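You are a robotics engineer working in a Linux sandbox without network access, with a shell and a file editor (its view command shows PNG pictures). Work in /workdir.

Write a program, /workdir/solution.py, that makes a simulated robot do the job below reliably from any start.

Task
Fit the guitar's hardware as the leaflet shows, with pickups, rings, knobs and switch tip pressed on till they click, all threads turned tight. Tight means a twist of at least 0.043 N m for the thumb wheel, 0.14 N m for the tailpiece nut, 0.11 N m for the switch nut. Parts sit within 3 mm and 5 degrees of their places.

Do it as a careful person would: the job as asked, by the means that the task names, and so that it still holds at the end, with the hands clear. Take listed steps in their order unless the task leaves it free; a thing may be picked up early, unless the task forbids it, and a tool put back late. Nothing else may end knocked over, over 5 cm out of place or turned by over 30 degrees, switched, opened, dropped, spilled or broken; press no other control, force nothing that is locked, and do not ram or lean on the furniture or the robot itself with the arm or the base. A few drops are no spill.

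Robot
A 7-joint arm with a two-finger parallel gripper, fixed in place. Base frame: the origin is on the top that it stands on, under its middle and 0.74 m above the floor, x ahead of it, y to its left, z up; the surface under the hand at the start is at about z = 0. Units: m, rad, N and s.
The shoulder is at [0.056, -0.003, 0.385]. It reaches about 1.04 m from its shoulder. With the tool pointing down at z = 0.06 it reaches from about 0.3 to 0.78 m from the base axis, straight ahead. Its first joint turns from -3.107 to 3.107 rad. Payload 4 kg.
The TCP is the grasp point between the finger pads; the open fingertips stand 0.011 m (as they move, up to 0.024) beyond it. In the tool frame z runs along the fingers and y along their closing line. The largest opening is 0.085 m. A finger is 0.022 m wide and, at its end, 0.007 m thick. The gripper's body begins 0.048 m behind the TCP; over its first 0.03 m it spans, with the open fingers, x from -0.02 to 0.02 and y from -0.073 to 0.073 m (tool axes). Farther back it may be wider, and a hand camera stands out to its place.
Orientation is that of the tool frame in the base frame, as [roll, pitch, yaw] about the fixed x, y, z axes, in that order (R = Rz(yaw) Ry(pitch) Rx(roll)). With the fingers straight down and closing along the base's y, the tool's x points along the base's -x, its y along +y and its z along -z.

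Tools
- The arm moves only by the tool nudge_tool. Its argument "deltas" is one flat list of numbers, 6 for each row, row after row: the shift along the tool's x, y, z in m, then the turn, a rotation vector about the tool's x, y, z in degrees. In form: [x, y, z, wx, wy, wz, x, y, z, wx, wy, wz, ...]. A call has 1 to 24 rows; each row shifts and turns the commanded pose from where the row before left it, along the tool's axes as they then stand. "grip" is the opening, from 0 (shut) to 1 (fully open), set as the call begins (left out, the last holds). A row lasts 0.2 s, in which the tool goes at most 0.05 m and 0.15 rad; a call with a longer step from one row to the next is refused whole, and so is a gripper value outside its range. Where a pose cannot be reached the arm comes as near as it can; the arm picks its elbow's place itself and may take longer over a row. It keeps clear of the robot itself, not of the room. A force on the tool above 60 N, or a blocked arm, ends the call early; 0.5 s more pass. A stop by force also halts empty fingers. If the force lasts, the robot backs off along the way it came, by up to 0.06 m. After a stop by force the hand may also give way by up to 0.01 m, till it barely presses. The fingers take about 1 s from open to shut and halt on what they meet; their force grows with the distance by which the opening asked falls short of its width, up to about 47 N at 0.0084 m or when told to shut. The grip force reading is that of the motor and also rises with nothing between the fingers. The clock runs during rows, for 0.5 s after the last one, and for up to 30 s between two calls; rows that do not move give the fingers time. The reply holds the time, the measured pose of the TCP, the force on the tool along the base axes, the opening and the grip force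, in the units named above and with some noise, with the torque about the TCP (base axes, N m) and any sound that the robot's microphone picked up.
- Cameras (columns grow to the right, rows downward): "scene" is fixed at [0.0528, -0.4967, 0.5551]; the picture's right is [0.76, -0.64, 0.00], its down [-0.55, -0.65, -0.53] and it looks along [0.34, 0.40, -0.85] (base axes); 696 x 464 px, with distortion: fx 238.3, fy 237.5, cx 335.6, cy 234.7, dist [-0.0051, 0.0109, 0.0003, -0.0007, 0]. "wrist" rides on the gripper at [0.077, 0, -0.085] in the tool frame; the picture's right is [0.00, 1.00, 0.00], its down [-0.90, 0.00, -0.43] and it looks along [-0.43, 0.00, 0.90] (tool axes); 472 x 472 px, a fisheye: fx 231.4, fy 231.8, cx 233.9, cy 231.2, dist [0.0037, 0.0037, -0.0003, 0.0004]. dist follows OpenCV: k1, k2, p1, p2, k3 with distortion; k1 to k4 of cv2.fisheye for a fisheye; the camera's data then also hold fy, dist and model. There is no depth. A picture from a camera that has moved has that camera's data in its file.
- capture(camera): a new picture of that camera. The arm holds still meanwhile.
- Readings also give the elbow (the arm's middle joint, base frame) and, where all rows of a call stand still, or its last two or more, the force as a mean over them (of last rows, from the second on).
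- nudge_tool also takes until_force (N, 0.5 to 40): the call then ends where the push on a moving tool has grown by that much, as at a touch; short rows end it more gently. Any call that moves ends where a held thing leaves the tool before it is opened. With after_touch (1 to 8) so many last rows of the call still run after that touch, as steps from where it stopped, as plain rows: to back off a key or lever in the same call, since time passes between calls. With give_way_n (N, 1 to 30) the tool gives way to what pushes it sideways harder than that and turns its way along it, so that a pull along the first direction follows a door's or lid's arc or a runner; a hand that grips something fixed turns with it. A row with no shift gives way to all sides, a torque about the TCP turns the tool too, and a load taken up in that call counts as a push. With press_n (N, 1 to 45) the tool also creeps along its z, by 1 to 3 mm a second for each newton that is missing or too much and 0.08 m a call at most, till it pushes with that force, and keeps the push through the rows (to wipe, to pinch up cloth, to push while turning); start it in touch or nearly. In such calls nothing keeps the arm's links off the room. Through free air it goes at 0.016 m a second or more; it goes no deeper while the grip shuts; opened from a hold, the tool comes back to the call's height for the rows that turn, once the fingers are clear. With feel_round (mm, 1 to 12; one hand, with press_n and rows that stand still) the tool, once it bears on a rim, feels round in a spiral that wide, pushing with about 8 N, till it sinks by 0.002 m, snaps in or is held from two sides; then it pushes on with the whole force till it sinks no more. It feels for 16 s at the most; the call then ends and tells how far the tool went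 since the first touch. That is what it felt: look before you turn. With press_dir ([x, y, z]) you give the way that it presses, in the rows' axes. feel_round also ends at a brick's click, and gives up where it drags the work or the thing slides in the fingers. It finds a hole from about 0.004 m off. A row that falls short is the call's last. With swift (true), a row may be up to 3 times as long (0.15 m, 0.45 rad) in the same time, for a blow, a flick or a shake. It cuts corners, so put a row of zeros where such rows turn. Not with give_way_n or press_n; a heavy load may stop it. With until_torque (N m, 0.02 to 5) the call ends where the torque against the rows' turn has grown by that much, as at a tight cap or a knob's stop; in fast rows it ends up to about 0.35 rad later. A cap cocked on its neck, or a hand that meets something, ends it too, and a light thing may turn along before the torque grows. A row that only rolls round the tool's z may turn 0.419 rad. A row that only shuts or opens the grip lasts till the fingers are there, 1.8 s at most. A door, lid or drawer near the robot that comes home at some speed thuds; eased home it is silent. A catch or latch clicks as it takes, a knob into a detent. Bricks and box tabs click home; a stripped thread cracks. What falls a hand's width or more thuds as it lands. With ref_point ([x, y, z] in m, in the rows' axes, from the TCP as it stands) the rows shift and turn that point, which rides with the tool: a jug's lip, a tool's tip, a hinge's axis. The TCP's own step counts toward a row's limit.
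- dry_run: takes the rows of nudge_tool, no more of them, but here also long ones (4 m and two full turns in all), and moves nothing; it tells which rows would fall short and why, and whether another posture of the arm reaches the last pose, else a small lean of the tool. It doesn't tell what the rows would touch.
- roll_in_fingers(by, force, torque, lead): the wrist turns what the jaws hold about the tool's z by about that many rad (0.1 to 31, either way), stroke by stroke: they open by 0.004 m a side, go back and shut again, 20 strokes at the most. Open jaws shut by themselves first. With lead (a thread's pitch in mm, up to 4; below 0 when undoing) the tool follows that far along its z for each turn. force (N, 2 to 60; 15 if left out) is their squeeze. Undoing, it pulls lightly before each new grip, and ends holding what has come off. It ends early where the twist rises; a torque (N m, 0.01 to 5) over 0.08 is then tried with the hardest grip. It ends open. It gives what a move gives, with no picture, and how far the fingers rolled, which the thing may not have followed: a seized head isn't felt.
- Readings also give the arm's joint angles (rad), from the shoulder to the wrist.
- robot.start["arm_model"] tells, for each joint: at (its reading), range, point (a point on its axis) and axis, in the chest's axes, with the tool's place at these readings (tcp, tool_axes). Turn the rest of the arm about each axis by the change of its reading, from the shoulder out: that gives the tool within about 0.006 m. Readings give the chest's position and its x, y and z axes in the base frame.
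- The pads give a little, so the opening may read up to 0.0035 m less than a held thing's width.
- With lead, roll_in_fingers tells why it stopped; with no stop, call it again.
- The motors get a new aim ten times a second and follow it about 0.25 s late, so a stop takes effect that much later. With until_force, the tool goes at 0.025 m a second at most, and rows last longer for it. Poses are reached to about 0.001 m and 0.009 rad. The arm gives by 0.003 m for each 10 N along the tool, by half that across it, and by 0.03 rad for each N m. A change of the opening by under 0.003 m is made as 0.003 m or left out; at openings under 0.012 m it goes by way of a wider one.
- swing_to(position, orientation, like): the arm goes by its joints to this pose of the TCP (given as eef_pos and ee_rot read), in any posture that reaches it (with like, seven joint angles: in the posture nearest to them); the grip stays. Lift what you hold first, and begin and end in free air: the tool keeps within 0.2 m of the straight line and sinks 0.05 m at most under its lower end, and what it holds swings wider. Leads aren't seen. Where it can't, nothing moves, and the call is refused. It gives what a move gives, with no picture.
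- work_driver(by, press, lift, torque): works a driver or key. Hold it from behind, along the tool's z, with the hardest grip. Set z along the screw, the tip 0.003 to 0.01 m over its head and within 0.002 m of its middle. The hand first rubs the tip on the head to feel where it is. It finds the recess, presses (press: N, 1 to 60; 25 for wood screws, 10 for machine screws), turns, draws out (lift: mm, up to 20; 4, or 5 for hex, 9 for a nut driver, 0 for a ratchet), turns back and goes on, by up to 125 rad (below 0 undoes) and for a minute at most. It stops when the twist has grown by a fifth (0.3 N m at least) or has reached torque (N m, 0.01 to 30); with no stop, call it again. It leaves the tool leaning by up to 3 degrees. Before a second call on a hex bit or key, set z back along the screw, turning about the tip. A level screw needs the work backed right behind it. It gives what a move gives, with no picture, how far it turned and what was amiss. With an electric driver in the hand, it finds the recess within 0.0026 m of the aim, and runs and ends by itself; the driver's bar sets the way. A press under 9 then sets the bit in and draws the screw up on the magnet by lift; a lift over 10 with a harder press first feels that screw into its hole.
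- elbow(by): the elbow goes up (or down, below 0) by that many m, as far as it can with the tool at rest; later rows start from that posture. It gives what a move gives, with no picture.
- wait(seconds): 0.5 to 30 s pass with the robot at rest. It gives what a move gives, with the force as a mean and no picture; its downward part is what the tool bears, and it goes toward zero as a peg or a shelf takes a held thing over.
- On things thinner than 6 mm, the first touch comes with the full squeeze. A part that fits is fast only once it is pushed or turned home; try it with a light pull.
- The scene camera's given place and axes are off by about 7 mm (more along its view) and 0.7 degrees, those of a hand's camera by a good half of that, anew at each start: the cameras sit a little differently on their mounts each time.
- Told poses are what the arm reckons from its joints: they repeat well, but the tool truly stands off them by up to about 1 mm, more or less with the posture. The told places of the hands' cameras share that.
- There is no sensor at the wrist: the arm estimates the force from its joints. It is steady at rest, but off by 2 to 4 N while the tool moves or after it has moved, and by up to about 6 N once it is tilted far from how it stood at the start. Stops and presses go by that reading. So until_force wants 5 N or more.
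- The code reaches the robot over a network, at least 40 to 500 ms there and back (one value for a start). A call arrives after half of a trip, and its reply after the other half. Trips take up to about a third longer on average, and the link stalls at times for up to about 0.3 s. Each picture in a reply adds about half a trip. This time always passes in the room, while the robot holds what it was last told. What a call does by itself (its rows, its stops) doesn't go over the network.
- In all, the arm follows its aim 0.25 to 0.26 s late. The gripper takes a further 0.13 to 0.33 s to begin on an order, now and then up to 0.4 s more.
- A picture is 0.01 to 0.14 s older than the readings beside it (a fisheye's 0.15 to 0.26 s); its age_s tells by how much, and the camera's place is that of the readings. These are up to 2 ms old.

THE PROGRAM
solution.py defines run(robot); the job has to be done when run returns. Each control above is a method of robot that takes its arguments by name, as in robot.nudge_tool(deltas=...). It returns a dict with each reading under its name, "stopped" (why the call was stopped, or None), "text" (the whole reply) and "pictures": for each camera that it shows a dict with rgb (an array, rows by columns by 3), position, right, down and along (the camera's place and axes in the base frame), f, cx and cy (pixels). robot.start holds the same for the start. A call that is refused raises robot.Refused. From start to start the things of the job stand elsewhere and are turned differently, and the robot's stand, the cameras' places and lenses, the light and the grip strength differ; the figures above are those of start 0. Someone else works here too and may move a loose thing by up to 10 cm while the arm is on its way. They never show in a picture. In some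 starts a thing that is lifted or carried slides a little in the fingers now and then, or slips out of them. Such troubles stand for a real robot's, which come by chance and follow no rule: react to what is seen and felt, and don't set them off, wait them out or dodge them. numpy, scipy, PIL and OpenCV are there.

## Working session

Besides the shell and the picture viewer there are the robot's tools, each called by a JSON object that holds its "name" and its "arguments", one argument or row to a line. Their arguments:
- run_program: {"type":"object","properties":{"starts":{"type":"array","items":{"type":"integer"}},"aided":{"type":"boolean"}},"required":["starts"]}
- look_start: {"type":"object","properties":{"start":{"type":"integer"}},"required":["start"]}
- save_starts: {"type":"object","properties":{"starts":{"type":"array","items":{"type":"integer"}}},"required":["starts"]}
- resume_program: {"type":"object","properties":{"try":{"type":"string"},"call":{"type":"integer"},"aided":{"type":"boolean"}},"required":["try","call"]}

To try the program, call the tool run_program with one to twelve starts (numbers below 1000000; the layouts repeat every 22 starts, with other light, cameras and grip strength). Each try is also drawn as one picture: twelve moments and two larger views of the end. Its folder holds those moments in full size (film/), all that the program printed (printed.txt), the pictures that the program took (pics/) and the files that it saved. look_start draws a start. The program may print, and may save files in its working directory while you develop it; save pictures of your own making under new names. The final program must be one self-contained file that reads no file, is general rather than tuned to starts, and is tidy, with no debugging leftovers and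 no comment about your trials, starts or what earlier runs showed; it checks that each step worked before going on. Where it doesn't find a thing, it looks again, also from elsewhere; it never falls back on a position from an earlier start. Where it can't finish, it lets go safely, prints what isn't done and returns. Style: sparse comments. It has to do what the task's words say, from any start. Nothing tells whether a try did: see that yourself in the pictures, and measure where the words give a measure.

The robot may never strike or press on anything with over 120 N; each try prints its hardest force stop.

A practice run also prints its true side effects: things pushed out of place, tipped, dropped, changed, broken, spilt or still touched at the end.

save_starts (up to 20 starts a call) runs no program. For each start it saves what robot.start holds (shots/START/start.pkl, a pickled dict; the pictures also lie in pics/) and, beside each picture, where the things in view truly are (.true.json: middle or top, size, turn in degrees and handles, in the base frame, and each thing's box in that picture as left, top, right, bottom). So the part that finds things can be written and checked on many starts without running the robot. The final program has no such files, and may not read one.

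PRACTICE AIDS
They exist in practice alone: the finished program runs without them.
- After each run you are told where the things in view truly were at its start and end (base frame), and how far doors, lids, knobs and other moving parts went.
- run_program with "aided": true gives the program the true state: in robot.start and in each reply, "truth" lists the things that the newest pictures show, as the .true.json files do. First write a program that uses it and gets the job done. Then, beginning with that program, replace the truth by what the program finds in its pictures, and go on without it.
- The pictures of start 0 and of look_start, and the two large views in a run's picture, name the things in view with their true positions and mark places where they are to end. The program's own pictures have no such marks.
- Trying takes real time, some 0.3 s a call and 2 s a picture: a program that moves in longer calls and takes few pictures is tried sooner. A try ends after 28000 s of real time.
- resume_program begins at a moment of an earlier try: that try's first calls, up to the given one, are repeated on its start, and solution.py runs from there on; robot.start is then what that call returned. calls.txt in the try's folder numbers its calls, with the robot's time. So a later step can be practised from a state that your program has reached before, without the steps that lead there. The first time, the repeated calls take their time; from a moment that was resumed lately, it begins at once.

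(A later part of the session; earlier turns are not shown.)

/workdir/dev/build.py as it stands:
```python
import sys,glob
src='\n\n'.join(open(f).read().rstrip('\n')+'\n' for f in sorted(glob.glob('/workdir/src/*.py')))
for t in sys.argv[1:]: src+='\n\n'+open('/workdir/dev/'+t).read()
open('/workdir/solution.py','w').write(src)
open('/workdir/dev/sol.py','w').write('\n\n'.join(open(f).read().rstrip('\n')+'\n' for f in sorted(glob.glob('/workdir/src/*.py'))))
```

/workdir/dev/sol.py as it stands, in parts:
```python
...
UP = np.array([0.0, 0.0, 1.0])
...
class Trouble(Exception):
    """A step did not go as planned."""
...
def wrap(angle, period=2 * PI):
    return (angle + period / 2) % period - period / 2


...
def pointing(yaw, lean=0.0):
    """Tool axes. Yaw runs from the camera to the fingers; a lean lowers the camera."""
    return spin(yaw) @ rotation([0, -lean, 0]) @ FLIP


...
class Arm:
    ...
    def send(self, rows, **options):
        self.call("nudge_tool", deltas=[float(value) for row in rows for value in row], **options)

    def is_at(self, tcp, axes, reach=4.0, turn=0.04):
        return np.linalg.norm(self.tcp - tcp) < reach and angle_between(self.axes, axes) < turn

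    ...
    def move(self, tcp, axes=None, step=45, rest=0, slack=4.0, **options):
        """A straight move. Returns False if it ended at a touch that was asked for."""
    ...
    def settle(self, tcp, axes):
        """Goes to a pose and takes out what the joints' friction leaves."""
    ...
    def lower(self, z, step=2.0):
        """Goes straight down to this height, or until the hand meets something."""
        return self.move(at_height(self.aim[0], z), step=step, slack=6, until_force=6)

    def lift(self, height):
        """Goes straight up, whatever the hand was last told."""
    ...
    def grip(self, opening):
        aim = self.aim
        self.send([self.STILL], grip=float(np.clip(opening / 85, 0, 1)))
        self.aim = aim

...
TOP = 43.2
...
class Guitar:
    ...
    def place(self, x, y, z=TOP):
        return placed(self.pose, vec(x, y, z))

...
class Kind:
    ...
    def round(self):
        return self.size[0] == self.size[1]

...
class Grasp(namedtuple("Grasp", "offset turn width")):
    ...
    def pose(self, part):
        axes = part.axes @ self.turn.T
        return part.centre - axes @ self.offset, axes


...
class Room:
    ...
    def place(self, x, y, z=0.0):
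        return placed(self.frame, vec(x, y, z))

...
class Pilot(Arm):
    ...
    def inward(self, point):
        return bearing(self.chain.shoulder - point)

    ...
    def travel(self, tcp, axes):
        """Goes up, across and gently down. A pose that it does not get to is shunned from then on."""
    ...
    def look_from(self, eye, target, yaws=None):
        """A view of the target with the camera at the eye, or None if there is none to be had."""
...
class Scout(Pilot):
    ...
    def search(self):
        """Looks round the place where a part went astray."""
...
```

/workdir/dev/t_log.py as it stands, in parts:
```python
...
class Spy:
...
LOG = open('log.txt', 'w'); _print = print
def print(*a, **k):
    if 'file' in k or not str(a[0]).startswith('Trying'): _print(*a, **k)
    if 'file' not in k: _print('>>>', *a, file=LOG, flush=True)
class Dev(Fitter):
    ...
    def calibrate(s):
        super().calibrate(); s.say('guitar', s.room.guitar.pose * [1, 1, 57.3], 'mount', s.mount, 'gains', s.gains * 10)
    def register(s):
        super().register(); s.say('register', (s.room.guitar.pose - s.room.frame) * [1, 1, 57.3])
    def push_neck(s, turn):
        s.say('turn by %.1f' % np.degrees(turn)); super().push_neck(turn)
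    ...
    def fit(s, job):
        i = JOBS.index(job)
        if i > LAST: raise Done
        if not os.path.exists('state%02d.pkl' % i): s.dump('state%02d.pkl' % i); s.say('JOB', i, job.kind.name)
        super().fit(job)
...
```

```bash
cd /workdir; cat > dev/t_x.py <<'EOF'
def run(robot):
    f = Dev(Spy(robot)); rng = np.random.default_rng(1)
    def poke(x, y, h):
        g = f.room.guitar; p = g.place(x, y, TOP + h + 23.8); axes = pointing(f.inward(p))
        f.grip(0); f.travel(p + 12 * UP, axes); f.settle(p + 8 * UP, axes); f.lower(p[2] - 3)
        bad = not f.is_at(p, axes, 3) or np.linalg.norm(f.force) > 25 or 'limit' in (f.stopped or '')
        if bad: print('odd', (x, y), f.tcp - p, f.force)
        f.lift(20); return bad
    try:
        f.calibrate()
        for i in range(12):
            before = (f.room.guitar.pose - f.room.frame) * [1, 1, 57.3]
            if poke(41, 202, 19.5) or poke(37, 150, 22):
                f.register(); print('cycle', i, before, '->', (f.room.guitar.pose - f.room.frame) * [1, 1, 57.3]); break
            f.push_neck(wrap(f.room.frame[2] + (.07 if i == 0 else rng.uniform(-.06, .06)) - f.room.guitar.pose[2]))
        else: print('no event')
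    except Trouble as e: print('trouble', e)
EOF
: > dev/t_opt.py; python dev/build.py t_log.py t_opt.py t_x.py
```

```text
(no output)
```

{"name": "run_program", "arguments": {
  "starts": [6,9,15,16],
  "aided": true
}}

```text
start 6: the program ran to its end; ended at 190 s after 121 calls; force stops 1, the hardest at 422 N; side effects: wj guitar was pushed out of place; picture: runs/041_start6/film.png
truly, at the start (base frame, m): guitar bridge middle [0.468, -0.18, 0.006], turned 1.0 degrees; guitar tailpiece middle [0.492, -0.425, 0.006], turned 6.0 degrees; switch plate middle [0.168, -0.235, 0.018], turned 90.0 degrees; guitar pickup middle [0.171, 0.446, 0.013], turned 46.0 degrees; pickup ring middle [0.403, -0.17, 0.004], turned -2.0 degrees; guitar pickup middle [0.282, 0.525, 0.013], turned 113.0 degrees; pickup ring middle [0.291, -0.231, 0.004], turned -8.0 degrees; thumb wheel middle [0.154, -0.144, 0.011], turned -90.0 degrees; tailpiece nut middle [0.121, -0.248, 0.007], turned 62.0 degrees; thumb wheel middle [0.168, -0.185, 0.019], turned -90.0 degrees; tailpiece nut middle [-0.048, -0.213, 0.007], turned 43.0 degrees; volume knob middle [0.509, -0.154, 0.008], turned -175.0 degrees; volume knob middle [0.228, -0.248, 0.008], turned -118.0 degrees; tone knob middle [0.498, -0.016, 0.008], turned 28.0 degrees; switch nut middle [0.168, -0.285, 0.02], turned -90.0 degrees; switch tip middle [0.003, -0.284, 0.006], turned -17.0 degrees
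truly, at the end (base frame, m): guitar bridge middle [0.468, -0.18, 0.006], turned 1.0 degrees; guitar tailpiece middle [0.492, -0.425, 0.006], turned 6.0 degrees; switch plate middle [0.168, -0.235, 0.018], turned 90.0 degrees; pickup ring middle [0.403, -0.17, 0.004], turned -2.0 degrees; pickup ring middle [0.291, -0.231, 0.004], turned -8.0 degrees; tailpiece nut middle [0.129, -0.254, 0.007], turned 44.0 degrees; thumb wheel middle [0.168, -0.185, 0.019], turned -90.0 degrees; tailpiece nut middle [-0.048, -0.213, 0.007], turned 43.0 degrees; volume knob middle [0.509, -0.154, 0.008], turned -175.0 degrees; volume knob middle [0.228, -0.248, 0.008], turned -118.0 degrees; tone knob middle [0.307, -0.128, 0.008], turned -103.0 degrees; tone knob middle [0.498, -0.016, 0.008], turned 28.0 degrees; switch nut middle [0.168, -0.285, 0.02], turned -90.0 degrees; switch tip middle [0.003, -0.284, 0.006], turned -17.0 degrees
odd (37, 150) [ 0.2 -0.2 -3. ] [ 1.2 -1.2  2.5]
trouble the guitar was not found

start 9: the program ran to its end; ended at 801 s after 460 calls; force stops 0; side effects: none; picture: runs/041_start9/film.png
truly, at the start (base frame, m): guitar bridge middle [0.513, -0.086, 0.006], turned -1.0 degrees; guitar tailpiece middle [0.49, -0.424, 0.006], turned -18.0 degrees; switch plate middle [0.168, -0.335, 0.018], turned 90.0 degrees; guitar pickup middle [0.163, 0.302, 0.013], turned -59.0 degrees; pickup ring middle [0.403, -0.27, 0.004], turned -2.0 degrees; guitar pickup middle [0.267, 0.341, 0.013], turned 45.0 degrees; pickup ring middle [0.326, -0.436, 0.004], turned -29.0 degrees; thumb wheel middle [0.168, -0.235, 0.019], turned -90.0 degrees; tailpiece nut middle [0.101, -0.532, 0.007], turned -11.0 degrees; thumb wheel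 middle [0.168, -0.285, 0.019], turned -90.0 degrees; tailpiece nut middle [0.044, -0.473, 0.007], turned 91.0 degrees; volume knob middle [0.233, -0.235, 0.008], turned -90.0 degrees; volume knob middle [0.24, -0.33, 0.008], turned -54.0 degrees; tone knob middle [0.101, -0.307, 0.008], turned 66.0 degrees; switch nut middle [0.168, -0.385, 0.02], turned -90.0 degrees; switch tip middle [0.506, -0.203, 0.006], turned -62.0 degrees
truly, at the end (base frame, m): guitar bridge middle [0.513, -0.086, 0.006], turned -1.0 degrees; guitar tailpiece middle [0.49, -0.424, 0.006], turned -18.0 degrees; switch plate middle [0.168, -0.335, 0.018], turned 90.0 degrees; guitar pickup middle [0.163, 0.302, 0.013], turned -59.0 degrees; pickup ring middle [0.403, -0.27, 0.004], turned -2.0 degrees; guitar pickup middle [0.267, 0.341, 0.013], turned 45.0 degrees; pickup ring middle [0.326, -0.436, 0.004], turned -29.0 degrees; thumb wheel middle [0.168, -0.235, 0.019], turned -90.0 degrees; tailpiece nut middle [0.101, -0.532, 0.007], turned -11.0 degrees; thumb wheel middle [0.168, -0.285, 0.019], turned -90.0 degrees; tailpiece nut middle [0.044, -0.473, 0.007], turned 91.0 degrees; volume knob middle [0.233, -0.235, 0.008], turned -90.0 degrees; volume knob middle [0.24, -0.33, 0.008], turned -54.0 degrees; tone knob middle [0.101, -0.307, 0.008], turned 66.0 degrees; switch nut middle [0.168, -0.385, 0.02], turned -90.0 degrees; switch tip middle [0.506, -0.203, 0.006], turned -62.0 degrees
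no event

start 15: the program ran to its end; ended at 354 s after 172 calls; force stops 1, the hardest at 60 N; side effects: wj guitar was pushed out of place; wj guitar is still touched; picture: runs/041_start15/film.png
truly, at the start (base frame, m): guitar bridge middle [0.481, -0.233, 0.006], turned 1.0 degrees; guitar tailpiece middle [0.493, -0.41, 0.006], turned 15.0 degrees; switch plate middle [0.168, -0.285, 0.018], turned 90.0 degrees; guitar pickup middle [0.207, 0.368, 0.013], turned -88.0 degrees; pickup ring middle [0.403, -0.22, 0.004], turned -2.0 degrees; pickup ring middle [0.319, -0.36, 0.004], turned 0.0 degrees; thumb wheel middle [0.168, -0.185, 0.019], turned -90.0 degrees; tailpiece nut middle [0.066, -0.353, 0.007], turned 35.0 degrees; thumb wheel middle [0.168, -0.235, 0.019], turned -90.0 degrees; tailpiece nut middle [0.105, -0.466, 0.007], turned -92.0 degrees; volume knob middle [0.49, -0.14, 0.008], turned -154.0 degrees; tone knob middle [0.24, -0.224, 0.008], turned -77.0 degrees; tone knob middle [0.007, -0.207, 0.008], turned -176.0 degrees; switch nut middle [0.168, -0.335, 0.02], turned -90.0 degrees; switch tip middle [0.233, -0.397, 0.01], turned -97.0 degrees; guitar leaflet middle [0.629, -0.284, 0.133], turned -90.0 degrees
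truly, at the end (base frame, m): guitar bridge middle [0.481, -0.233, 0.006], turned 1.0 degrees; guitar tailpiece middle [0.493, -0.41, 0.006], turned 15.0 degrees; switch plate middle [0.168, -0.285, 0.018], turned 90.0 degrees; pickup ring middle [0.403, -0.22, 0.004], turned -2.0 degrees; pickup ring middle [0.319, -0.36, 0.004], turned 0.0 degrees; thumb wheel middle [0.168, -0.185, 0.019], turned -90.0 degrees; tailpiece nut middle [0.066, -0.353, 0.007], turned 35.0 degrees; thumb wheel middle [0.168, -0.235, 0.019], turned -90.0 degrees; tailpiece nut middle [0.105, -0.466, 0.007], turned -92.0 degrees; volume knob middle [0.49, -0.14, 0.008], turned -154.0 degrees; tone knob middle [0.24, -0.224, 0.008], turned -77.0 degrees; tone knob middle [0.007, -0.207, 0.008], turned -176.0 degrees; switch nut middle [0.168, -0.335, 0.02], turned -90.0 degrees; switch tip middle [0.233, -0.397, 0.01], turned -97.0 degrees; guitar leaflet middle [0.629, -0.284, 0.133], turned -90.0 degrees
trouble the hand fell short (stopped in row 2: the force on the tool passed its limit at 60 N (the readings are from after the stop); the commanded pose is now the measured one)

start 16: the program ran to its end; ended at 215 s after 122 calls; force stops 0; side effects: wj guitar was pushed out of place; picture: runs/041_start16/film.png
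truly, at the start (base frame, m): guitar bridge middle [0.49, -0.204, 0.006], turned -162.0 degrees; guitar tailpiece middle [0.485, -0.386, 0.006], turned 2.0 degrees; switch plate middle [0.168, -0.285, 0.018], turned 90.0 degrees; guitar pickup middle [0.379, 0.45, 0.013], turned 90.0 degrees; pickup ring middle [0.403, -0.22, 0.004], turned -2.0 degrees; guitar pickup middle [0.294, 0.37, 0.013], turned 48.0 degrees; pickup ring middle [0.322, -0.278, 0.004], turned -10.0 degrees; thumb wheel middle [0.168, -0.185, 0.019], turned -90.0 degrees; tailpiece nut middle [0.028, -0.426, 0.007], turned -54.0 degrees; thumb wheel middle [0.168, -0.235, 0.019], turned -90.0 degrees; volume knob middle [0.483, -0.094, 0.008], turned 127.0 degrees; volume knob middle [0.252, -0.265, 0.008], turned -98.0 degrees; tone knob middle [-0.004, -0.376, 0.008], turned 74.0 degrees; tone knob middle [0.105, -0.229, 0.008], turned -170.0 degrees; switch nut middle [0.168, -0.335, 0.02], turned -90.0 degrees; switch tip middle [0.108, -0.413, 0.006], turned -118.0 degrees
truly, at the end (base frame, m): guitar bridge middle [0.49, -0.204, 0.006], turned -162.0 degrees; guitar tailpiece middle [0.485, -0.386, 0.006], turned 2.0 degrees; switch plate middle [0.168, -0.286, 0.018], turned 90.0 degrees; guitar pickup middle [0.379, 0.45, 0.013], turned 90.0 degrees; pickup ring middle [0.403, -0.22, 0.004], turned -2.0 degrees; pickup ring middle [0.322, -0.278, 0.004], turned -10.0 degrees; thumb wheel middle [0.169, -0.184, 0.019], turned 170.0 degrees; tailpiece nut middle [0.028, -0.426, 0.007], turned -54.0 degrees; thumb wheel middle [0.175, -0.261, 0.011], turned 150.0 degrees; tailpiece nut middle [0.305, -0.413, 0.007], turned -65.0 degrees; volume knob middle [0.483, -0.094, 0.008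], turned 127.0 degrees; volume knob middle [0.252, -0.265, 0.008], turned -98.0 degrees; tone knob middle [-0.004, -0.376, 0.008], turned 74.0 degrees; tone knob middle [0.104, -0.229, 0.008], turned -170.0 degrees; switch nut middle [0.168, -0.334, 0.02], turned -97.0 degrees; switch tip middle [0.108, -0.413, 0.006], turned -118.0 degrees
odd (41, 202) [ 4.9  1.4 57. ] [  3.7 -26.3  39.6]
trouble the guitar's edges were not seen well
```

```bash
cd /workdir; for s in 6 15 16 9; do echo == $s; cat runs/041_start$s/log.txt | cut -c1-150; done; for s in 6 15 16; do echo == $s; grep -n "poke>lower\|limit\|push_neck>move\|push_neck>grip\|push_neck>lower" runs/041_start$s/trace.txt | cut -c1-170 | tail -14; done
```

```text
== 6
[40 63s] guitar [302.   21.5  -0.3] mount [ 2.6 -3.   6.   5.2  4.1 -6.2] gains [ 9.5  9.8 10.3]
[55 87s] turn by 4.0
[75 125s] register [ 8.3 -0.3  3.1]
>>> odd (37, 150) [ 0.2 -0.2 -3. ] [ 1.2 -1.2  2.5]
>>> trouble the guitar was not found
== 15
[41 80s] guitar [303.1 -28.4   0.3] mount [ -4.2  -1.7 -13.9   0.8  -1.1   5.8] gains [8.7 8.5 8.9]
[62 121s] turn by 4.0
[82 167s] register [10.8 -0.3  3.6]
[98 196s] turn by -3.6
[118 241s] register [ 0.6 -1.1  0.9]
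[131 265s] turn by 2.2
[152 313s] register [ 6.4 -1.2  2.8]
[165 337s] turn by -5.3
>>> trouble the hand fell short (stopped in row 2: the force on the tool passed its limit at 60 N (the readings are from after the stop); the commande
== 16
[41 70s] guitar [302.4 -28.3  -0.3] mount [ 3.   1.9 -4.4  2.8  4.5  3. ] gains [ 9.5  9.6 10.2]
[56 97s] turn by 4.0
[77 142s] register [ 8.  -0.3  3.2]
>>> odd (41, 202) [ 4.9  1.4 57. ] [  3.7 -26.3  39.6]
>>> trouble the guitar's edges were not seen well
== 9
[41 64s] guitar [302.7 -79.2  -0.1] mount [-1.   1.6  2.1 -1.8 -0.8  8.7] gains [11.1 11.3 11.8]
[56 89s] turn by 4.0
[78 130s] register [ 8.1 -0.4  3.1]
[91 149s] turn by -3.0
[112 189s] register [-0.4 -1.2  0.6]
[125 208s] turn by 2.5
[147 249s] register [ 3.4 -1.7  2.3]
[164 272s] turn by -4.8
[186 317s] register [-11.2  -2.5  -1.7]
[199 337s] turn by 4.8
[220 378s] register [ 0.  -3.5  2.2]
[233 399s] turn by -3.5
[254 438s] register [-10.1  -4.3  -0.7]
[267 458s] turn by 0.2
[288 496s] register [-10.1  -4.3  -0.7]
[301 516s] turn by 2.9
[322 556s] register [-4.6 -4.5  1.3]
[335 576s] turn by -2.0
[356 616s] register [-10.1  -5.   -0.3]
[369 636s] turn by 0.6
[391 678s] register [-9.9 -4.8 -0.2]
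[404 698s] turn by -3.0
[426 739s] register [-18.8  -5.   -2.8]
[439 760s] turn by 4.5
[460 800s] register [-8.6 -6.1  0.9]
>>> no event
== 6
47:47 78 poke>lower>move nudge 6 {'until_force': 6} [343.9 223.3  85.8] [-141.6    0.1] F [ 0.7 -0.7  2.7] w 0.0 40N ['stopped in row 6: the force on the tool changed by 
54:54 86 poke>lower>move nudge 6 {'until_force': 6} [339.4 171.2  88.6] [-148.5   -0. ] F [-1.2 -1.3  6.6] w 0.0 45N 
56:56 89 push_neck>grip nudge 1 {'grip': 0.7764705882352941} [339.6 171.1 106.3] [-148.5   -0. ] F [ 0.7 -0.7 -0.6] w 66.0 0N 
60:60 99 push_neck>lower>move nudge 9 {'until_force': 6} [ 300.7 -328.6   57.3] [89.8 -0. ] F [1.  0.5 3. ] w 66.0 0N 
61:61 100 push_neck>grip nudge 1 {'grip': 0.49411764705882355} [ 302.8 -328.8   58.1] [89.9 -0. ] F [3.8 0.1 1.7] w 46.4 23N 
62:62 104 push_neck>move nudge 14  [ 329.9 -328.2   57.4] [-266.4    0.2] F [-8.9 -2.6  3.7] w 46.7 24N 
63:63 105 push_neck>grip nudge 1 {'grip': 0.7764705882352941} [ 330.  -328.3   57.3] [-266.4    0.2] F [-0.6 -1.1  1.1] w 66.5 0N 
80:80 134 poke>lower>move nudge 6 {'until_force': 6} [341.3 224.9  85.8] [-141.2   -0. ] F [ 0.7 -0.4  1. ] w 0.0 45N ['stopped in row 6: the force on the tool changed by
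81:81 134 poke>lift nudge 3  [355.4 245.  103.5] [-140.3   -1.4] F [-0.3 -0.6  1.1] w 0.0 40N ['stops so far: 1, the hardest at 422 N', 'stopped in row 1: the force on th
88:88 143 poke>lower>move nudge 6 {'until_force': 6} [340.1 172.6  86. ] [-148.3   -0. ] F [ 1.2 -1.2  2.5] w 0.0 39N ['stops so far: 1, the hardest at 422 N']
== 15
106:106 218 push_neck>grip nudge 1 {'grip': 0.7764705882352941} [ 309.8 -379.4   57.4] [-269.5   -0.1] F [0.6 0.4 1.1] w 66.4 0N 
123:123 252 poke>lower>move nudge 6 {'until_force': 6} [340.5 173.5  86.1] [-148.     0.2] F [ 1.4 -2.1  1.1] w 0.0 45N ['stopped in row 6: the force on the tool changed 
130:130 264 poke>lower>move nudge 6 {'until_force': 6} [338.  121.2  88.8] [-156.1   -0. ] F [ 1.3 -0.5  0.5] w 0.0 46N ['stopped in row 6: the force on the tool changed 
132:132 267 push_neck>grip nudge 1 {'grip': 0.7764705882352941} [337.8 121.  108.4] [-156.5   -0. ] F [0.8 0.1 1.7] w 66.4 0N 
136:136 278 push_neck>lower>move nudge 9 {'until_force': 6} [ 311.3 -379.9   57.5] [-268.8    0.2] F [ 1.1 -0.3  1.2] w 66.4 0N 
137:137 280 push_neck>grip nudge 1 {'grip': 0.49411764705882355} [ 309.9 -379.8   58. ] [-268.8   -0.1] F [-1.9 -0.5  1.7] w 46.7 28N 
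138:138 283 push_neck>move nudge 9  [ 327.1 -379.6   57.6] [-266.6    0.3] F [-8.1 -3.2  1.9] w 46.7 28N 
139:139 285 push_neck>grip nudge 1 {'grip': 0.7764705882352941} [ 327.4 -379.7   57.7] [-266.6    0.2] F [-0.3 -2.7  0.7] w 66.4 0N 
157:157 324 poke>lower>move nudge 6 {'until_force': 6} [339.5 174.4  85.9] [-147.7    0.1] F [ 1.5 -2.3  1.9] w 0.0 41N ['stopped in row 6: the force on the tool changed 
164:164 336 poke>lower>move nudge 6 {'until_force': 6} [338.5 122.4  88.9] [-156.4    0.1] F [ 0.5 -0.3  0.4] w 0.0 42N ['stopped in row 6: the force on the tool changed 
166:166 340 push_neck>grip nudge 1 {'grip': 0.7764705882352941} [337.9 122.2 108.8] [-156.4    0.2] F [ 1.4  1.  -0.2] w 66.4 0N 
170:170 350 push_neck>lower>move nudge 9 {'until_force': 6} [ 328.9 -379.4   57.2] [-266.7    0.1] F [1.2 0.6 1.7] w 66.4 0N 
171:171 353 push_neck>grip nudge 1 {'grip': 0.49411764705882355} [ 327.5 -379.7   57.3] [-266.8    0.2] F [-1.7  0.1  1.1] w 46.7 28N 
172:172 354 push_neck>move nudge 18  [ 325.6 -380.6   55.4] [-266.9    0.7] F [ 0.2 -9.4 -0.8] w 44.8 18N ['stops so far: 1, the hardest at 60 N', 'stopped in row 2: the 
== 16
48:48 86 poke>lower>move nudge 6 {'until_force': 6} [345.2 173.5  85.8] [-148.5    0.1] F [-0.1  0.2  1.1] w 0.0 36N ['stopped in row 6: the force on the tool changed by 
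55:55 96 poke>lower>move nudge 6 {'until_force': 6} [340.8 121.7  88.9] [-156.4   -0.2] F [-0.1 -0.6  0.4] w 0.0 38N ['stopped in row 6: the force on the tool changed by 
57:57 99 push_neck>grip nudge 1 {'grip': 0.7764705882352941} [340.  121.5 109.1] [-156.4   -0.2] F [-0.4  0.3  0.2] w 65.9 0N 
61:61 109 push_neck>lower>move nudge 9 {'until_force': 6} [ 299.9 -378.3   57. ] [89.6 -0. ] F [ 0.   0.3 -0.1] w 65.9 0N 
62:62 111 push_neck>grip nudge 1 {'grip': 0.49411764705882355} [ 303.  -378.6   57.7] [89.8 -0.2] F [ 3.6 -1.   2. ] w 46.7 24N 
63:63 115 push_neck>move nudge 14  [ 330.  -378.1   57.4] [-266.4    0.2] F [-7.9 -1.4  2.5] w 46.7 24N 
64:64 117 push_neck>grip nudge 1 {'grip': 0.7764705882352941} [ 330.  -378.1   57.4] [-266.4    0.1] F [-0.6 -0.8  1.8] w 66.4 0N 
82:82 152 poke>lower>move nudge 6 {'until_force': 6} [346.  176.5 143.5] [-148.4   -4.4] F [  3.7 -26.3  39.6] w 0.0 39N ['stopped in row 6: the force on the tool changed
```

View /workdir/runs/041_start15/film.png

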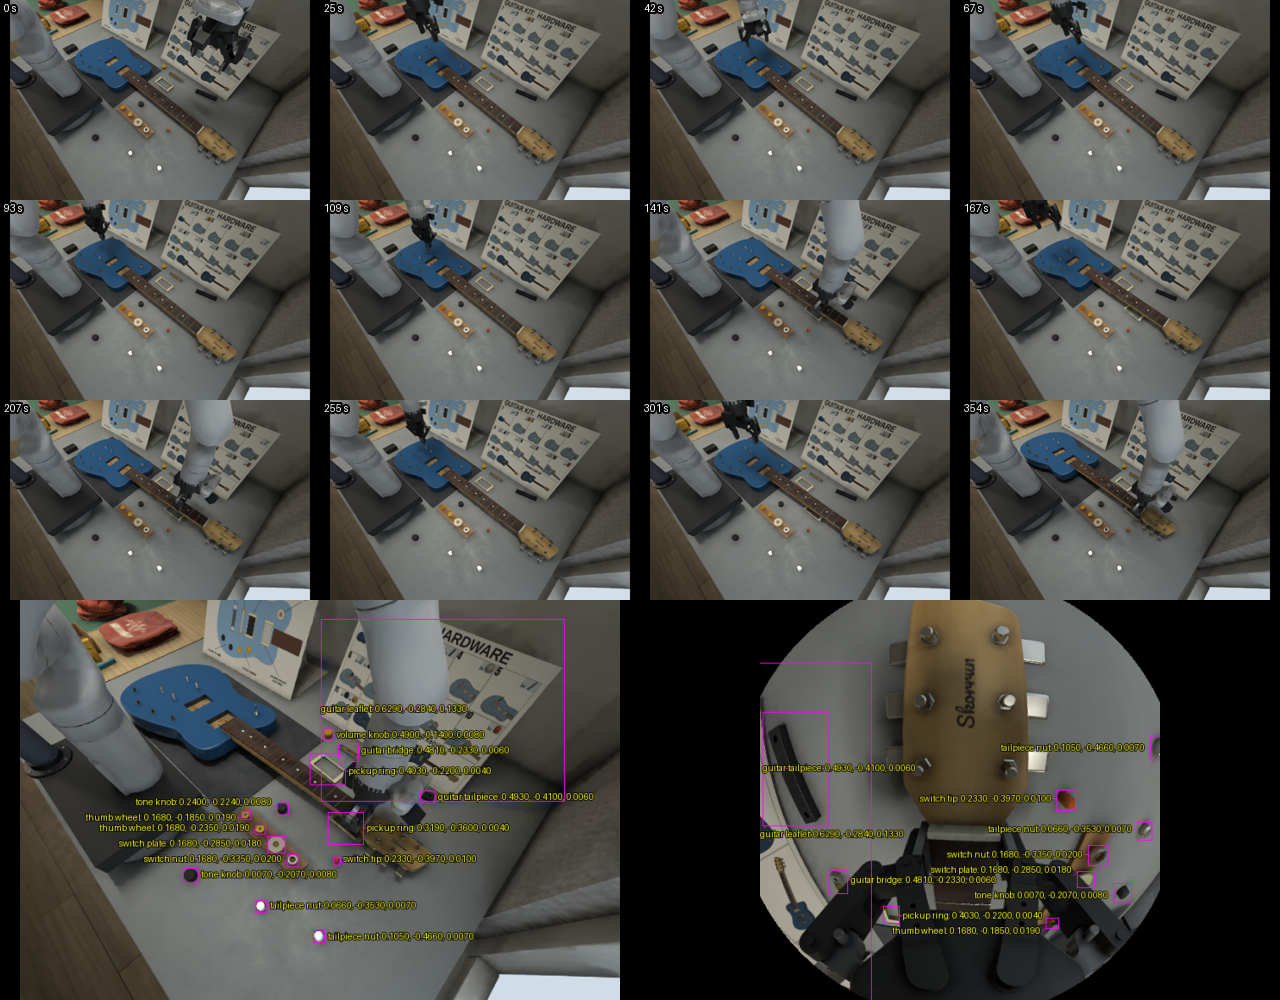

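```bash
cd /workdir
python - <<'EOF'
import glob,re
for d in sorted(glob.glob('/workdir/runs/02[69]_*'))+sorted(glob.glob('/workdir/runs/030_*')):
    out=[];cur=['init',0]
    for l in open(d+'/log.txt'):
        m=re.search(r'register \[(.*?)\]',l)
        if m:
            out.append(cur); v=[float(x) for x in m.group(1).split()]; cur=['%.0f,%.0f,%.1f'%tuple(v),0]
        if ' put on ' in l: cur[1]+=1
    out.append(cur)
    print(d[14:],' '.join('%s:%d'%tuple(c) for c in out if c[1]), '| turns',sum(1 for c in out if not c[1]))
EOF
```

```text
026_start0 init:9 -36,1,-8.1:1 -12,-1,0.2:1 | turns 6
026_start13 init:8 | turns 0
026_start19 init:2 | turns 0
026_start2 init:9 -34,4,-9.1:1 -8,3,0.2:2 -8,3,0.2:2 -8,3,0.2:3 | turns 2
026_start20 init:4 | turns 0
026_start3 init:9 -35,3,-10.2:1 -5,1,0.2:2 -5,1,0.2:5 | turns 1
026_start4 init:9 | turns 0
026_start5 init:6 | turns 4
026_start7 init:9 24,2,10.5:1 | turns 0
026_start8 init:14 17,0,6.5:1 -4,0,0.2:1 -30,3,-7.7:1 | turns 1
029_start7 init:3 | turns 6
030_start10 init:1 -28,-10,-0.3:2 -32,-12,-0.0:7 | turns 12
030_start11 init:1 -19,-1,-4.8:1 -5,-1,0.3:3 -10,-2,-0.0:1 -16,-3,0.1:5 | turns 11
030_start12 init:1 -16,3,-0.0:2 -19,3,0.7:1 -25,4,0.4:1 -64,8,-11.5:1 -31,5,0.4:2 | turns 9
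030_start14 init:1 -12,-1,0.3:2 -17,-2,-0.2:1 -22,-2,0.4:2 -50,-2,-8.3:1 -30,-4,0.2:6 | turns 5
030_start15 -24,2,0.3:1 | turns 13
030_start16 -0,0,0.5:1 | turns 5
030_start17 init:1 -24,-6,-0.2:1 -30,-4,0.1:7 | turns 10
030_start18 init:2 -9,-1,0.3:1 -13,-3,-0.0:4 -46,-1,-10.2:1 -30,-7,0.3:1 | turns 13
030_start6 8,-1,3.4:1 | turns 2
030_start9 init:1 23,1,8.4:1 -27,71,-3.5:1 -18,70,-0.1:2 -9,70,3.4:1 -21,69,-0.2:1 -37,69,-5.2:1 | turns 19
```

```bash
cd /workdir; cat > dev/t_x.py <<'EOF'
def run(robot):
    f = Dev(Spy(robot)); done = []
    def rel(): return ((f.room.guitar.pose - f.room.frame) * [1, 1, 57.3]).round(1).tolist()
    def check(p, axes):
        if not f.is_at(p, axes, 4) or np.linalg.norm(f.force) > 25 or 'limit' in f.text: raise Trouble('odd')
    def poke(x, y, h):
        g = f.room.guitar; p = g.place(x, y, TOP + h + 23.8); axes = pointing(f.inward(p))
        f.grip(0); f.travel(p + 12 * UP, axes); f.settle(p + 6 * UP, axes)
        if f.lower(p[2] - 3) and f.force[2] < 3: raise Trouble('gone')
        check(p, axes); f.lift(8); check(p + 8 * UP, axes); f.grip(20); f.move(p - 10 * UP, step=5); f.grip(0)
        f.send([[0, 0, 0, 0, 0, 8]] * 4 + [[0, 0, 0, 0, 0, -8]] * 4)
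        if f.opening < 2 or f.stopped: raise Trouble('lost')
        f.grip(20); f.lift(25)
    def register():
        g = f.room.guitar; f.grip(85)
        if g.fit(list(filter(None, [f.look_from(g.place(45, 90, 300), g.place(45, 90))])), reaches=(25, 12, 5, 2)) < .5: raise Trouble('unseen')
    f.register = register
    try:
        f.calibrate()
        for goal in (None, None, -3, -.7, -6, -.5, -2, -1, -4, -.4, 3.1, .5, 2, .4, 3.3, .6):
            where = 'turn'
            if goal is not None:
                lack = wrap(f.room.frame[2] + np.radians(goal) - f.room.guitar.pose[2]); f.push_neck(lack + math.copysign(0.012, lack))
            done.append(rel()); where = 'poke'
            poke(41, 202, 19.5); poke(37, 150, 22)
    except Trouble as e: print('EVENT', where, str(e)[:30], done[-1:], len(done))
    print(done, file=LOG, flush=True)
EOF
python dev/build.py t_log.py t_opt.py t_x.py
```

```text
(no output)
```

{"name": "run_program", "arguments": {
  "starts": [6,9,15,16,1,2,3,4]
}}

```text
start 6: the program ran to its end; ended at 699 s after 426 calls; force stops 0; side effects: wj guitar was pushed out of place; picture: runs/042_start6/film.png
truly, at the start (base frame, m): guitar bridge middle [0.468, -0.18, 0.006], turned 1.0 degrees; guitar tailpiece middle [0.492, -0.425, 0.006], turned 6.0 degrees; switch plate middle [0.168, -0.235, 0.018], turned 90.0 degrees; guitar pickup middle [0.171, 0.446, 0.013], turned 46.0 degrees; pickup ring middle [0.403, -0.17, 0.004], turned -2.0 degrees; guitar pickup middle [0.282, 0.525, 0.013], turned 113.0 degrees; pickup ring middle [0.291, -0.231, 0.004], turned -8.0 degrees; thumb wheel middle [0.154, -0.144, 0.011], turned -90.0 degrees; tailpiece nut middle [0.121, -0.248, 0.007], turned 62.0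 degrees; thumb wheel middle [0.168, -0.185, 0.019], turned -90.0 degrees; tailpiece nut middle [-0.048, -0.213, 0.007], turned 43.0 degrees; volume knob middle [0.509, -0.154, 0.008], turned -175.0 degrees; volume knob middle [0.228, -0.248, 0.008], turned -118.0 degrees; tone knob middle [0.498, -0.016, 0.008], turned 28.0 degrees; switch nut middle [0.168, -0.285, 0.02], turned -90.0 degrees; switch tip middle [0.003, -0.284, 0.006], turned -17.0 degrees
truly, at the end (base frame, m): guitar bridge middle [0.468, -0.18, 0.006], turned 1.0 degrees; guitar tailpiece middle [0.492, -0.425, 0.006], turned 6.0 degrees; switch plate middle [0.168, -0.235, 0.018], turned 90.0 degrees; guitar pickup middle [0.171, 0.446, 0.013], turned 46.0 degrees; pickup ring middle [0.403, -0.17, 0.004], turned -2.0 degrees; guitar pickup middle [0.282, 0.525, 0.013], turned 113.0 degrees; pickup ring middle [0.291, -0.231, 0.004], turned -8.0 degrees; thumb wheel middle [0.154, -0.144, 0.011], turned -90.0 degrees; tailpiece nut middle [0.121, -0.248, 0.007], turned 62.0 degrees; thumb wheel middle [0.168, -0.185, 0.019], turned -90.0 degrees; tailpiece nut middle [-0.048, -0.213, 0.007], turned 43.0 degrees; volume knob middle [0.509, -0.154, 0.008], turned -175.0 degrees; volume knob middle [0.228, -0.248, 0.008], turned -118.0 degrees; tone knob middle [0.498, -0.016, 0.008], turned 28.0 degrees; switch nut middle [0.168, -0.285, 0.02], turned -90.0 degrees; switch tip middle [0.003, -0.284, 0.006], turned -17.0 degrees
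EVENT turn unseen [[-8.5, -4.6, -0.4]] 10

start 9: the program ran to its end; ended at 789 s after 470 calls; force stops 1, the hardest at 120 N; side effects: wj guitar was pushed out of place; picture: runs/042_start9/film.png
truly, at the start (base frame, m): guitar bridge middle [0.513, -0.086, 0.006], turned -1.0 degrees; guitar tailpiece middle [0.49, -0.424, 0.006], turned -18.0 degrees; switch plate middle [0.168, -0.335, 0.018], turned 90.0 degrees; guitar pickup middle [0.163, 0.302, 0.013], turned -59.0 degrees; pickup ring middle [0.403, -0.27, 0.004], turned -2.0 degrees; guitar pickup middle [0.267, 0.341, 0.013], turned 45.0 degrees; pickup ring middle [0.326, -0.436, 0.004], turned -29.0 degrees; thumb wheel middle [0.168, -0.235, 0.019], turned -90.0 degrees; tailpiece nut middle [0.101, -0.532, 0.007], turned -11.0 degrees; thumb wheel middle [0.168, -0.285, 0.019], turned -90.0 degrees; tailpiece nut middle [0.044, -0.473, 0.007], turned 91.0 degrees; volume knob middle [0.233, -0.235, 0.008], turned -90.0 degrees; volume knob middle [0.24, -0.33, 0.008], turned -54.0 degrees; tone knob middle [0.101, -0.307, 0.008], turned 66.0 degrees; switch nut middle [0.168, -0.385, 0.02], turned -90.0 degrees; switch tip middle [0.506, -0.203, 0.006], turned -62.0 degrees
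truly, at the end (base frame, m): guitar bridge middle [0.513, -0.086, 0.006], turned -1.0 degrees; guitar tailpiece middle [0.49, -0.424, 0.006], turned -18.0 degrees; switch plate middle [0.168, -0.335, 0.018], turned 90.0 degrees; guitar pickup middle [0.163, 0.302, 0.013], turned -59.0 degrees; pickup ring middle [0.403, -0.27, 0.004], turned -2.0 degrees; guitar pickup middle [0.267, 0.341, 0.013], turned 45.0 degrees; pickup ring middle [0.326, -0.436, 0.004], turned -29.0 degrees; tailpiece nut middle [0.044, -0.473, 0.007], turned 91.0 degrees; volume knob middle [0.233, -0.235, 0.008], turned -90.0 degrees; volume knob middle [0.24, -0.33, 0.008], turned -54.0 degrees; tone knob middle [0.101, -0.307, 0.008], turned 66.0 degrees; tone knob middle [0.306, -0.326, 0.008], turned -116.0 degrees; switch nut middle [0.168, -0.385, 0.02], turned -90.0 degrees; switch tip middle [0.506, -0.203, 0.006], turned -62.0 degrees; electric guitar middle [0.194, -0.178, 0.037], turned -107.0 degrees; guitar plan middle [0.587, 0.213, 0.133], turned -90.0 degrees
EVENT turn unseen [[-6.2, -6.5, 3.0]] 11

start 15: the program ran to its end; ended at 900 s after 439 calls; force stops 1, the hardest at 108 N; side effects: wj guitar was pushed out of place; picture: runs/042_start15/film.png
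truly, at the start (base frame, m): guitar bridge middle [0.481, -0.233, 0.006], turned 1.0 degrees; guitar tailpiece middle [0.493, -0.41, 0.006], turned 15.0 degrees; switch plate middle [0.168, -0.285, 0.018], turned 90.0 degrees; guitar pickup middle [0.207, 0.368, 0.013], turned -88.0 degrees; pickup ring middle [0.403, -0.22, 0.004], turned -2.0 degrees; pickup ring middle [0.319, -0.36, 0.004], turned 0.0 degrees; thumb wheel middle [0.168, -0.185, 0.019], turned -90.0 degrees; tailpiece nut middle [0.066, -0.353, 0.007], turned 35.0 degrees; thumb wheel middle [0.168, -0.235, 0.019], turned -90.0 degrees; tailpiece nut middle [0.105, -0.466, 0.007], turned -92.0 degrees; volume knob middle [0.49, -0.14, 0.008], turned -154.0 degrees; tone knob middle [0.24, -0.224, 0.008], turned -77.0 degrees; tone knob middle [0.007, -0.207, 0.008], turned -176.0 degrees; switch nut middle [0.168, -0.335, 0.02], turned -90.0 degrees; switch tip middle [0.233, -0.397, 0.01], turned -97.0 degrees; guitar leaflet middle [0.629, -0.284, 0.133], turned -90.0 degrees
truly, at the end (base frame, m): guitar bridge middle [0.481, -0.233, 0.006], turned 1.0 degrees; guitar tailpiece middle [0.493, -0.41, 0.006], turned 15.0 degrees; switch plate middle [0.168, -0.285, 0.018], turned 90.0 degrees; guitar pickup middle [0.206, 0.37, 0.013], turned -84.0 degrees; pickup ring middle [0.403, -0.22, 0.004], turned -2.0 degrees; guitar pickup middle [0.082, 0.456, 0.013], turned -44.0 degrees; pickup ring middle [0.319, -0.36, 0.004], turned 0.0 degrees; tailpiece nut middle [0.066, -0.353, 0.007], turned 35.0 degrees; tailpiece nut middle [0.105, -0.466, 0.007], turned -92.0 degrees; volume knob middle [0.49, -0.14, 0.008], turned -154.0 degrees; volume knob middle [0.323, -0.215, 0.008],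 turned -92.0 degrees; tone knob middle [0.24, -0.224, 0.008], turned -77.0 degrees; tone knob middle [0.007, -0.207, 0.008], turned -176.0 degrees; switch nut middle [0.168, -0.335, 0.02], turned -90.0 degrees; switch tip middle [0.233, -0.397, 0.01], turned -97.0 degrees; electric guitar middle [0.203, -0.084, 0.037], turned -111.0 degrees
EVENT poke lost [[1.4, -2.2, 3.3]] 11

start 16: the program ran to its end; ended at 808 s after 443 calls; force stops 1, the hardest at 96 N; side effects: wj guitar was pushed out of place; picture: runs/042_start16/film.png
truly, at the start (base frame, m): guitar bridge middle [0.49, -0.204, 0.006], turned -162.0 degrees; guitar tailpiece middle [0.485, -0.386, 0.006], turned 2.0 degrees; switch plate middle [0.168, -0.285, 0.018], turned 90.0 degrees; guitar pickup middle [0.379, 0.45, 0.013], turned 90.0 degrees; pickup ring middle [0.403, -0.22, 0.004], turned -2.0 degrees; guitar pickup middle [0.294, 0.37, 0.013], turned 48.0 degrees; pickup ring middle [0.322, -0.278, 0.004], turned -10.0 degrees; thumb wheel middle [0.168, -0.185, 0.019], turned -90.0 degrees; tailpiece nut middle [0.028, -0.426, 0.007], turned -54.0 degrees; thumb wheel middle [0.168, -0.235, 0.019], turned -90.0 degrees; volume knob middle [0.483, -0.094, 0.008], turned 127.0 degrees; volume knob middle [0.252, -0.265, 0.008], turned -98.0 degrees; tone knob middle [-0.004, -0.376, 0.008], turned 74.0 degrees; tone knob middle [0.105, -0.229, 0.008], turned -170.0 degrees; switch nut middle [0.168, -0.335, 0.02], turned -90.0 degrees; switch tip middle [0.108, -0.413, 0.006], turned -118.0 degrees
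truly, at the end (base frame, m): guitar bridge middle [0.49, -0.204, 0.006], turned -162.0 degrees; guitar tailpiece middle [0.485, -0.386, 0.006], turned 2.0 degrees; switch plate middle [0.168, -0.285, 0.018], turned 90.0 degrees; guitar pickup middle [0.379, 0.45, 0.013], turned 90.0 degrees; pickup ring middle [0.403, -0.22, 0.004], turned -2.0 degrees; guitar pickup middle [0.294, 0.37, 0.013], turned 50.0 degrees; pickup ring middle [0.322, -0.278, 0.004], turned -10.0 degrees; thumb wheel middle [0.168, -0.185, 0.019], turned -90.0 degrees; thumb wheel middle [0.168, -0.235, 0.019], turned -90.0 degrees; tailpiece nut middle [0.34, -0.454, 0.007], turned -65.0 degrees; volume knob middle [0.483, -0.094, 0.008], turned 127.0 degrees; volume knob middle [0.252, -0.265, 0.008], turned -98.0 degrees; tone knob middle [-0.004, -0.376, 0.008], turned 74.0 degrees; switch nut middle [0.168, -0.335, 0.02], turned -90.0 degrees; switch tip middle [0.108, -0.413, 0.006], turned -118.0 degrees; electric guitar middle [0.168, -0.1, 0.037], turned -112.0 degrees
EVENT poke lost [[-13.0, -7.1, 3.2]] 11

start 1: the program ran to its end; ended at 774 s after 436 calls; force stops 0; side effects: wj guitar was pushed out of place; picture: runs/042_start1/film.png
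truly, at the start (base frame, m): guitar bridge middle [0.505, -0.174, 0.006], turned -14.0 degrees; guitar tailpiece middle [0.472, -0.357, 0.006], turned -1.0 degrees; switch plate middle [0.168, -0.235, 0.018], turned 90.0 degrees; guitar pickup middle [0.164, 0.43, 0.013], turned -82.0 degrees; pickup ring middle [0.403, -0.17, 0.004], turned -2.0 degrees; guitar pickup middle [0.4, 0.493, 0.013], turned 107.0 degrees; pickup ring middle [0.398, -0.342, 0.004], turned 6.0 degrees; thumb wheel middle [0.168, -0.135, 0.019], turned -90.0 degrees; tailpiece nut middle [0.106, -0.218, 0.007], turned -175.0 degrees; thumb wheel middle [0.168, -0.186, 0.019], turned -87.0 degrees; tailpiece nut middle [0.03, -0.324, 0.007], turned -10.0 degrees; volume knob middle [0.233, -0.135, 0.008], turned -90.0 degrees; volume knob middle [0.103, -0.448, 0.008], turned -146.0 degrees; tone knob middle [0.327, -0.202, 0.008], turned -92.0 degrees; tone knob middle [0.231, -0.212, 0.008], turned -82.0 degrees; switch nut middle [0.168, -0.284, 0.02], turned -102.0 degrees
truly, at the end (base frame, m): guitar bridge middle [0.505, -0.174, 0.006], turned -14.0 degrees; guitar tailpiece middle [0.472, -0.357, 0.006], turned -1.0 degrees; switch plate middle [0.168, -0.235, 0.018], turned 90.0 degrees; guitar pickup middle [0.164, 0.43, 0.013], turned -82.0 degrees; pickup ring middle [0.403, -0.17, 0.004], turned -2.0 degrees; guitar pickup middle [0.4, 0.493, 0.013], turned 107.0 degrees; pickup ring middle [0.398, -0.342, 0.004], turned 6.0 degrees; thumb wheel middle [0.168, -0.186, 0.019], turned -87.0 degrees; tailpiece nut middle [0.03, -0.324, 0.007], turned -10.0 degrees; volume knob middle [0.233, -0.135, 0.008], turned -90.0 degrees; volume knob middle [0.103, -0.448, 0.008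], turned -146.0 degrees; tone knob middle [0.327, -0.202, 0.008], turned -92.0 degrees; tone knob middle [0.231, -0.212, 0.008], turned -82.0 degrees; switch nut middle [0.168, -0.284, 0.02], turned -102.0 degrees; switch tip middle [0.485, -0.261, 0.006], turned 43.0 degrees; electric guitar middle [0.179, -0.073, 0.037], turned -113.0 degrees
EVENT poke lost [[-2.4, -6.3, 3.2]] 11

start 2: the program ran to its end; ended at 594 s after 357 calls; force stops 0; side effects: wj guitar is still touched; picture: runs/042_start2/film.png
truly, at the start (base frame, m): guitar bridge middle [0.496, -0.175, 0.006], turned -21.0 degrees; guitar tailpiece middle [0.488, -0.431, 0.006], turned 172.0 degrees; switch plate middle [0.168, -0.335, 0.018], turned 90.0 degrees; guitar pickup middle [0.075, 0.407, 0.013], turned -34.0 degrees; pickup ring middle [0.403, -0.27, 0.004], turned -2.0 degrees; guitar pickup middle [0.458, 0.356, 0.013], turned -156.0 degrees; pickup ring middle [0.318, -0.29, 0.004], turned 9.0 degrees; thumb wheel middle [0.168, -0.235, 0.019], turned -90.0 degrees; tailpiece nut middle [0.047, -0.465, 0.007], turned 57.0 degrees; thumb wheel middle [0.157, -0.27, 0.011], turned -84.0 degrees; tailpiece nut middle [-0.043, -0.418, 0.007], turned -20.0 degrees; volume knob middle [0.233, -0.235, 0.008], turned -90.0 degrees; volume knob middle [0.245, -0.333, 0.008], turned -123.0 degrees; tone knob middle [0.016, -0.291, 0.008], turned -21.0 degrees; tone knob middle [0.253, -0.398, 0.008], turned -84.0 degrees; switch nut middle [0.168, -0.385, 0.02], turned -90.0 degrees
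truly, at the end (base frame, m): guitar bridge middle [0.496, -0.175, 0.006], turned -21.0 degrees; guitar tailpiece middle [0.488, -0.431, 0.006], turned 172.0 degrees; switch plate middle [0.168, -0.335, 0.018], turned 90.0 degrees; guitar pickup middle [0.075, 0.407, 0.013], turned -34.0 degrees; pickup ring middle [0.403, -0.27, 0.004], turned -2.0 degrees; guitar pickup middle [0.458, 0.356, 0.013], turned -156.0 degrees; pickup ring middle [0.318, -0.29, 0.004], turned 9.0 degrees; thumb wheel middle [0.168, -0.235, 0.019], turned -90.0 degrees; tailpiece nut middle [0.047, -0.465, 0.007], turned 57.0 degrees; thumb wheel middle [0.157, -0.27, 0.011], turned -84.0 degrees; tailpiece nut middle [-0.043, -0.418, 0.007], turned -20.0 degrees; tone knob middle [0.016, -0.291, 0.008], turned -21.0 degrees; switch nut middle [0.168, -0.385, 0.02], turned -90.0 degrees; switch tip middle [0.009, -0.364, 0.006], turned -168.0 degrees; electric guitar middle [0.272, -0.229, 0.037], turned -94.0 degrees; guitar plan middle [0.618, 0.139, 0.133], turned -89.0 degrees
EVENT poke gone [[-19.4, -1.8, -3.7]] 9

start 3: the program ran to its end; ended at 937 s after 457 calls; force stops 0; side effects: wj guitar was pushed out of place; wj good shaker was pushed out of place; picture: runs/042_start3/film.png
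truly, at the start (base frame, m): guitar bridge middle [0.492, -0.248, 0.006], turned -19.0 degrees; guitar tailpiece middle [0.496, -0.455, 0.006], turned 158.0 degrees; switch plate middle [0.168, -0.335, 0.018], turned 90.0 degrees; guitar pickup middle [0.041, 0.271, 0.013], turned -76.0 degrees; pickup ring middle [0.403, -0.27, 0.004], turned -2.0 degrees; guitar pickup middle [0.24, 0.359, 0.013], turned 57.0 degrees; pickup ring middle [0.32, -0.397, 0.004], turned -20.0 degrees; thumb wheel middle [0.172, -0.246, 0.016], turned -84.0 degrees; tailpiece nut middle [0.052, -0.398, 0.007], turned -161.0 degrees; thumb wheel middle [0.168, -0.285, 0.019], turned -90.0 degrees; tailpiece nut middle [0.088, -0.281, 0.007], turned 94.0 degrees; volume knob middle [0.023, -0.486, 0.008], turned 149.0 degrees; volume knob middle [0.231, -0.229, 0.008], turned -105.0 degrees; tone knob middle [0.512, -0.34, 0.008], turned -81.0 degrees; tone knob middle [0.162, -0.429, 0.008], turned -63.0 degrees; switch nut middle [0.168, -0.385, 0.02], turned -90.0 degrees
truly, at the end (base frame, m): guitar bridge middle [0.492, -0.248, 0.006], turned -19.0 degrees; switch plate middle [0.169, -0.336, 0.018], turned 90.0 degrees; guitar pickup middle [0.041, 0.271, 0.013], turned -76.0 degrees; pickup ring middle [0.403, -0.27, 0.004], turned -2.0 degrees; pickup ring middle [0.32, -0.397, 0.004], turned -20.0 degrees; thumb wheel middle [0.172, -0.246, 0.016], turned -84.0 degrees; tailpiece nut middle [0.052, -0.398, 0.007], turned -161.0 degrees; thumb wheel middle [0.168, -0.285, 0.019], turned -90.0 degrees; tailpiece nut middle [0.124, -0.228, 0.007], turned 53.0 degrees; volume knob middle [0.023, -0.486, 0.008], turned 149.0 degrees; volume knob middle [0.231, -0.229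, 0.008], turned -105.0 degrees; tone knob middle [0.162, -0.429, 0.008], turned -63.0 degrees; switch nut middle [0.168, -0.385, 0.02], turned -90.0 degrees; guitar plan middle [0.609, 0.127, 0.133], turned -94.0 degrees; electric guitar middle [0.191, 0.21, 0.044], turned -104.0 degrees
EVENT poke odd [[-1.6, -5.4, 3.1]] 11

start 4: the program ran to its end; ended at 705 s after 437 calls; force stops 1, the hardest at 92 N; side effects: wj guitar was pushed out of place; picture: runs/042_start4/film.png
truly, at the start (base frame, m): guitar bridge middle [0.494, -0.168, 0.006], turned 2.0 degrees; guitar tailpiece middle [0.499, -0.386, 0.006], turned 14.0 degrees; switch plate middle [0.168, -0.285, 0.018], turned 90.0 degrees; guitar pickup middle [0.289, 0.41, 0.013], turned 94.0 degrees; pickup ring middle [0.403, -0.22, 0.004], turned -2.0 degrees; guitar pickup middle [0.063, 0.319, 0.013], turned -46.0 degrees; pickup ring middle [0.422, -0.357, 0.004], turned 12.0 degrees; thumb wheel middle [0.168, -0.185, 0.019], turned -90.0 degrees; tailpiece nut middle [0.043, -0.363, 0.007], turned -81.0 degrees; thumb wheel middle [0.156, -0.233, 0.015], turned -90.0 degrees; tailpiece nut middle [0.231, -0.348, 0.007], turned -124.0 degrees; volume knob middle [0.233, -0.185, 0.008], turned -90.0 degrees; volume knob middle [0.064, -0.406, 0.008], turned -157.0 degrees; tone knob middle [0.243, -0.292, 0.008], turned -82.0 degrees; tone knob middle [0.499, -0.283, 0.008], turned 163.0 degrees; switch nut middle [0.168, -0.335, 0.02], turned -90.0 degrees
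truly, at the end (base frame, m): guitar bridge middle [0.494, -0.168, 0.006], turned 2.0 degrees; guitar tailpiece middle [0.499, -0.386, 0.006], turned 14.0 degrees; guitar pickup middle [0.289, 0.41, 0.013], turned 94.0 degrees; pickup ring middle [0.403, -0.22, 0.004], turned -2.0 degrees; guitar pickup middle [0.063, 0.319, 0.013], turned -46.0 degrees; pickup ring middle [0.422, -0.357, 0.004], turned 12.0 degrees; tailpiece nut middle [0.043, -0.363, 0.007], turned -81.0 degrees; volume knob middle [0.064, -0.406, 0.008], turned -157.0 degrees; tone knob middle [0.499, -0.283, 0.008], turned 163.0 degrees; switch nut middle [0.168, -0.335, 0.02], turned -90.0 degrees; electric guitar middle [0.202, -0.106, 0.037], turned -108.0 degrees; guitar plan middle [0.605, 0.183, 0.133], turned -92.0 degrees
EVENT poke lost [[0.8, -4.5, 3.3]] 11
```

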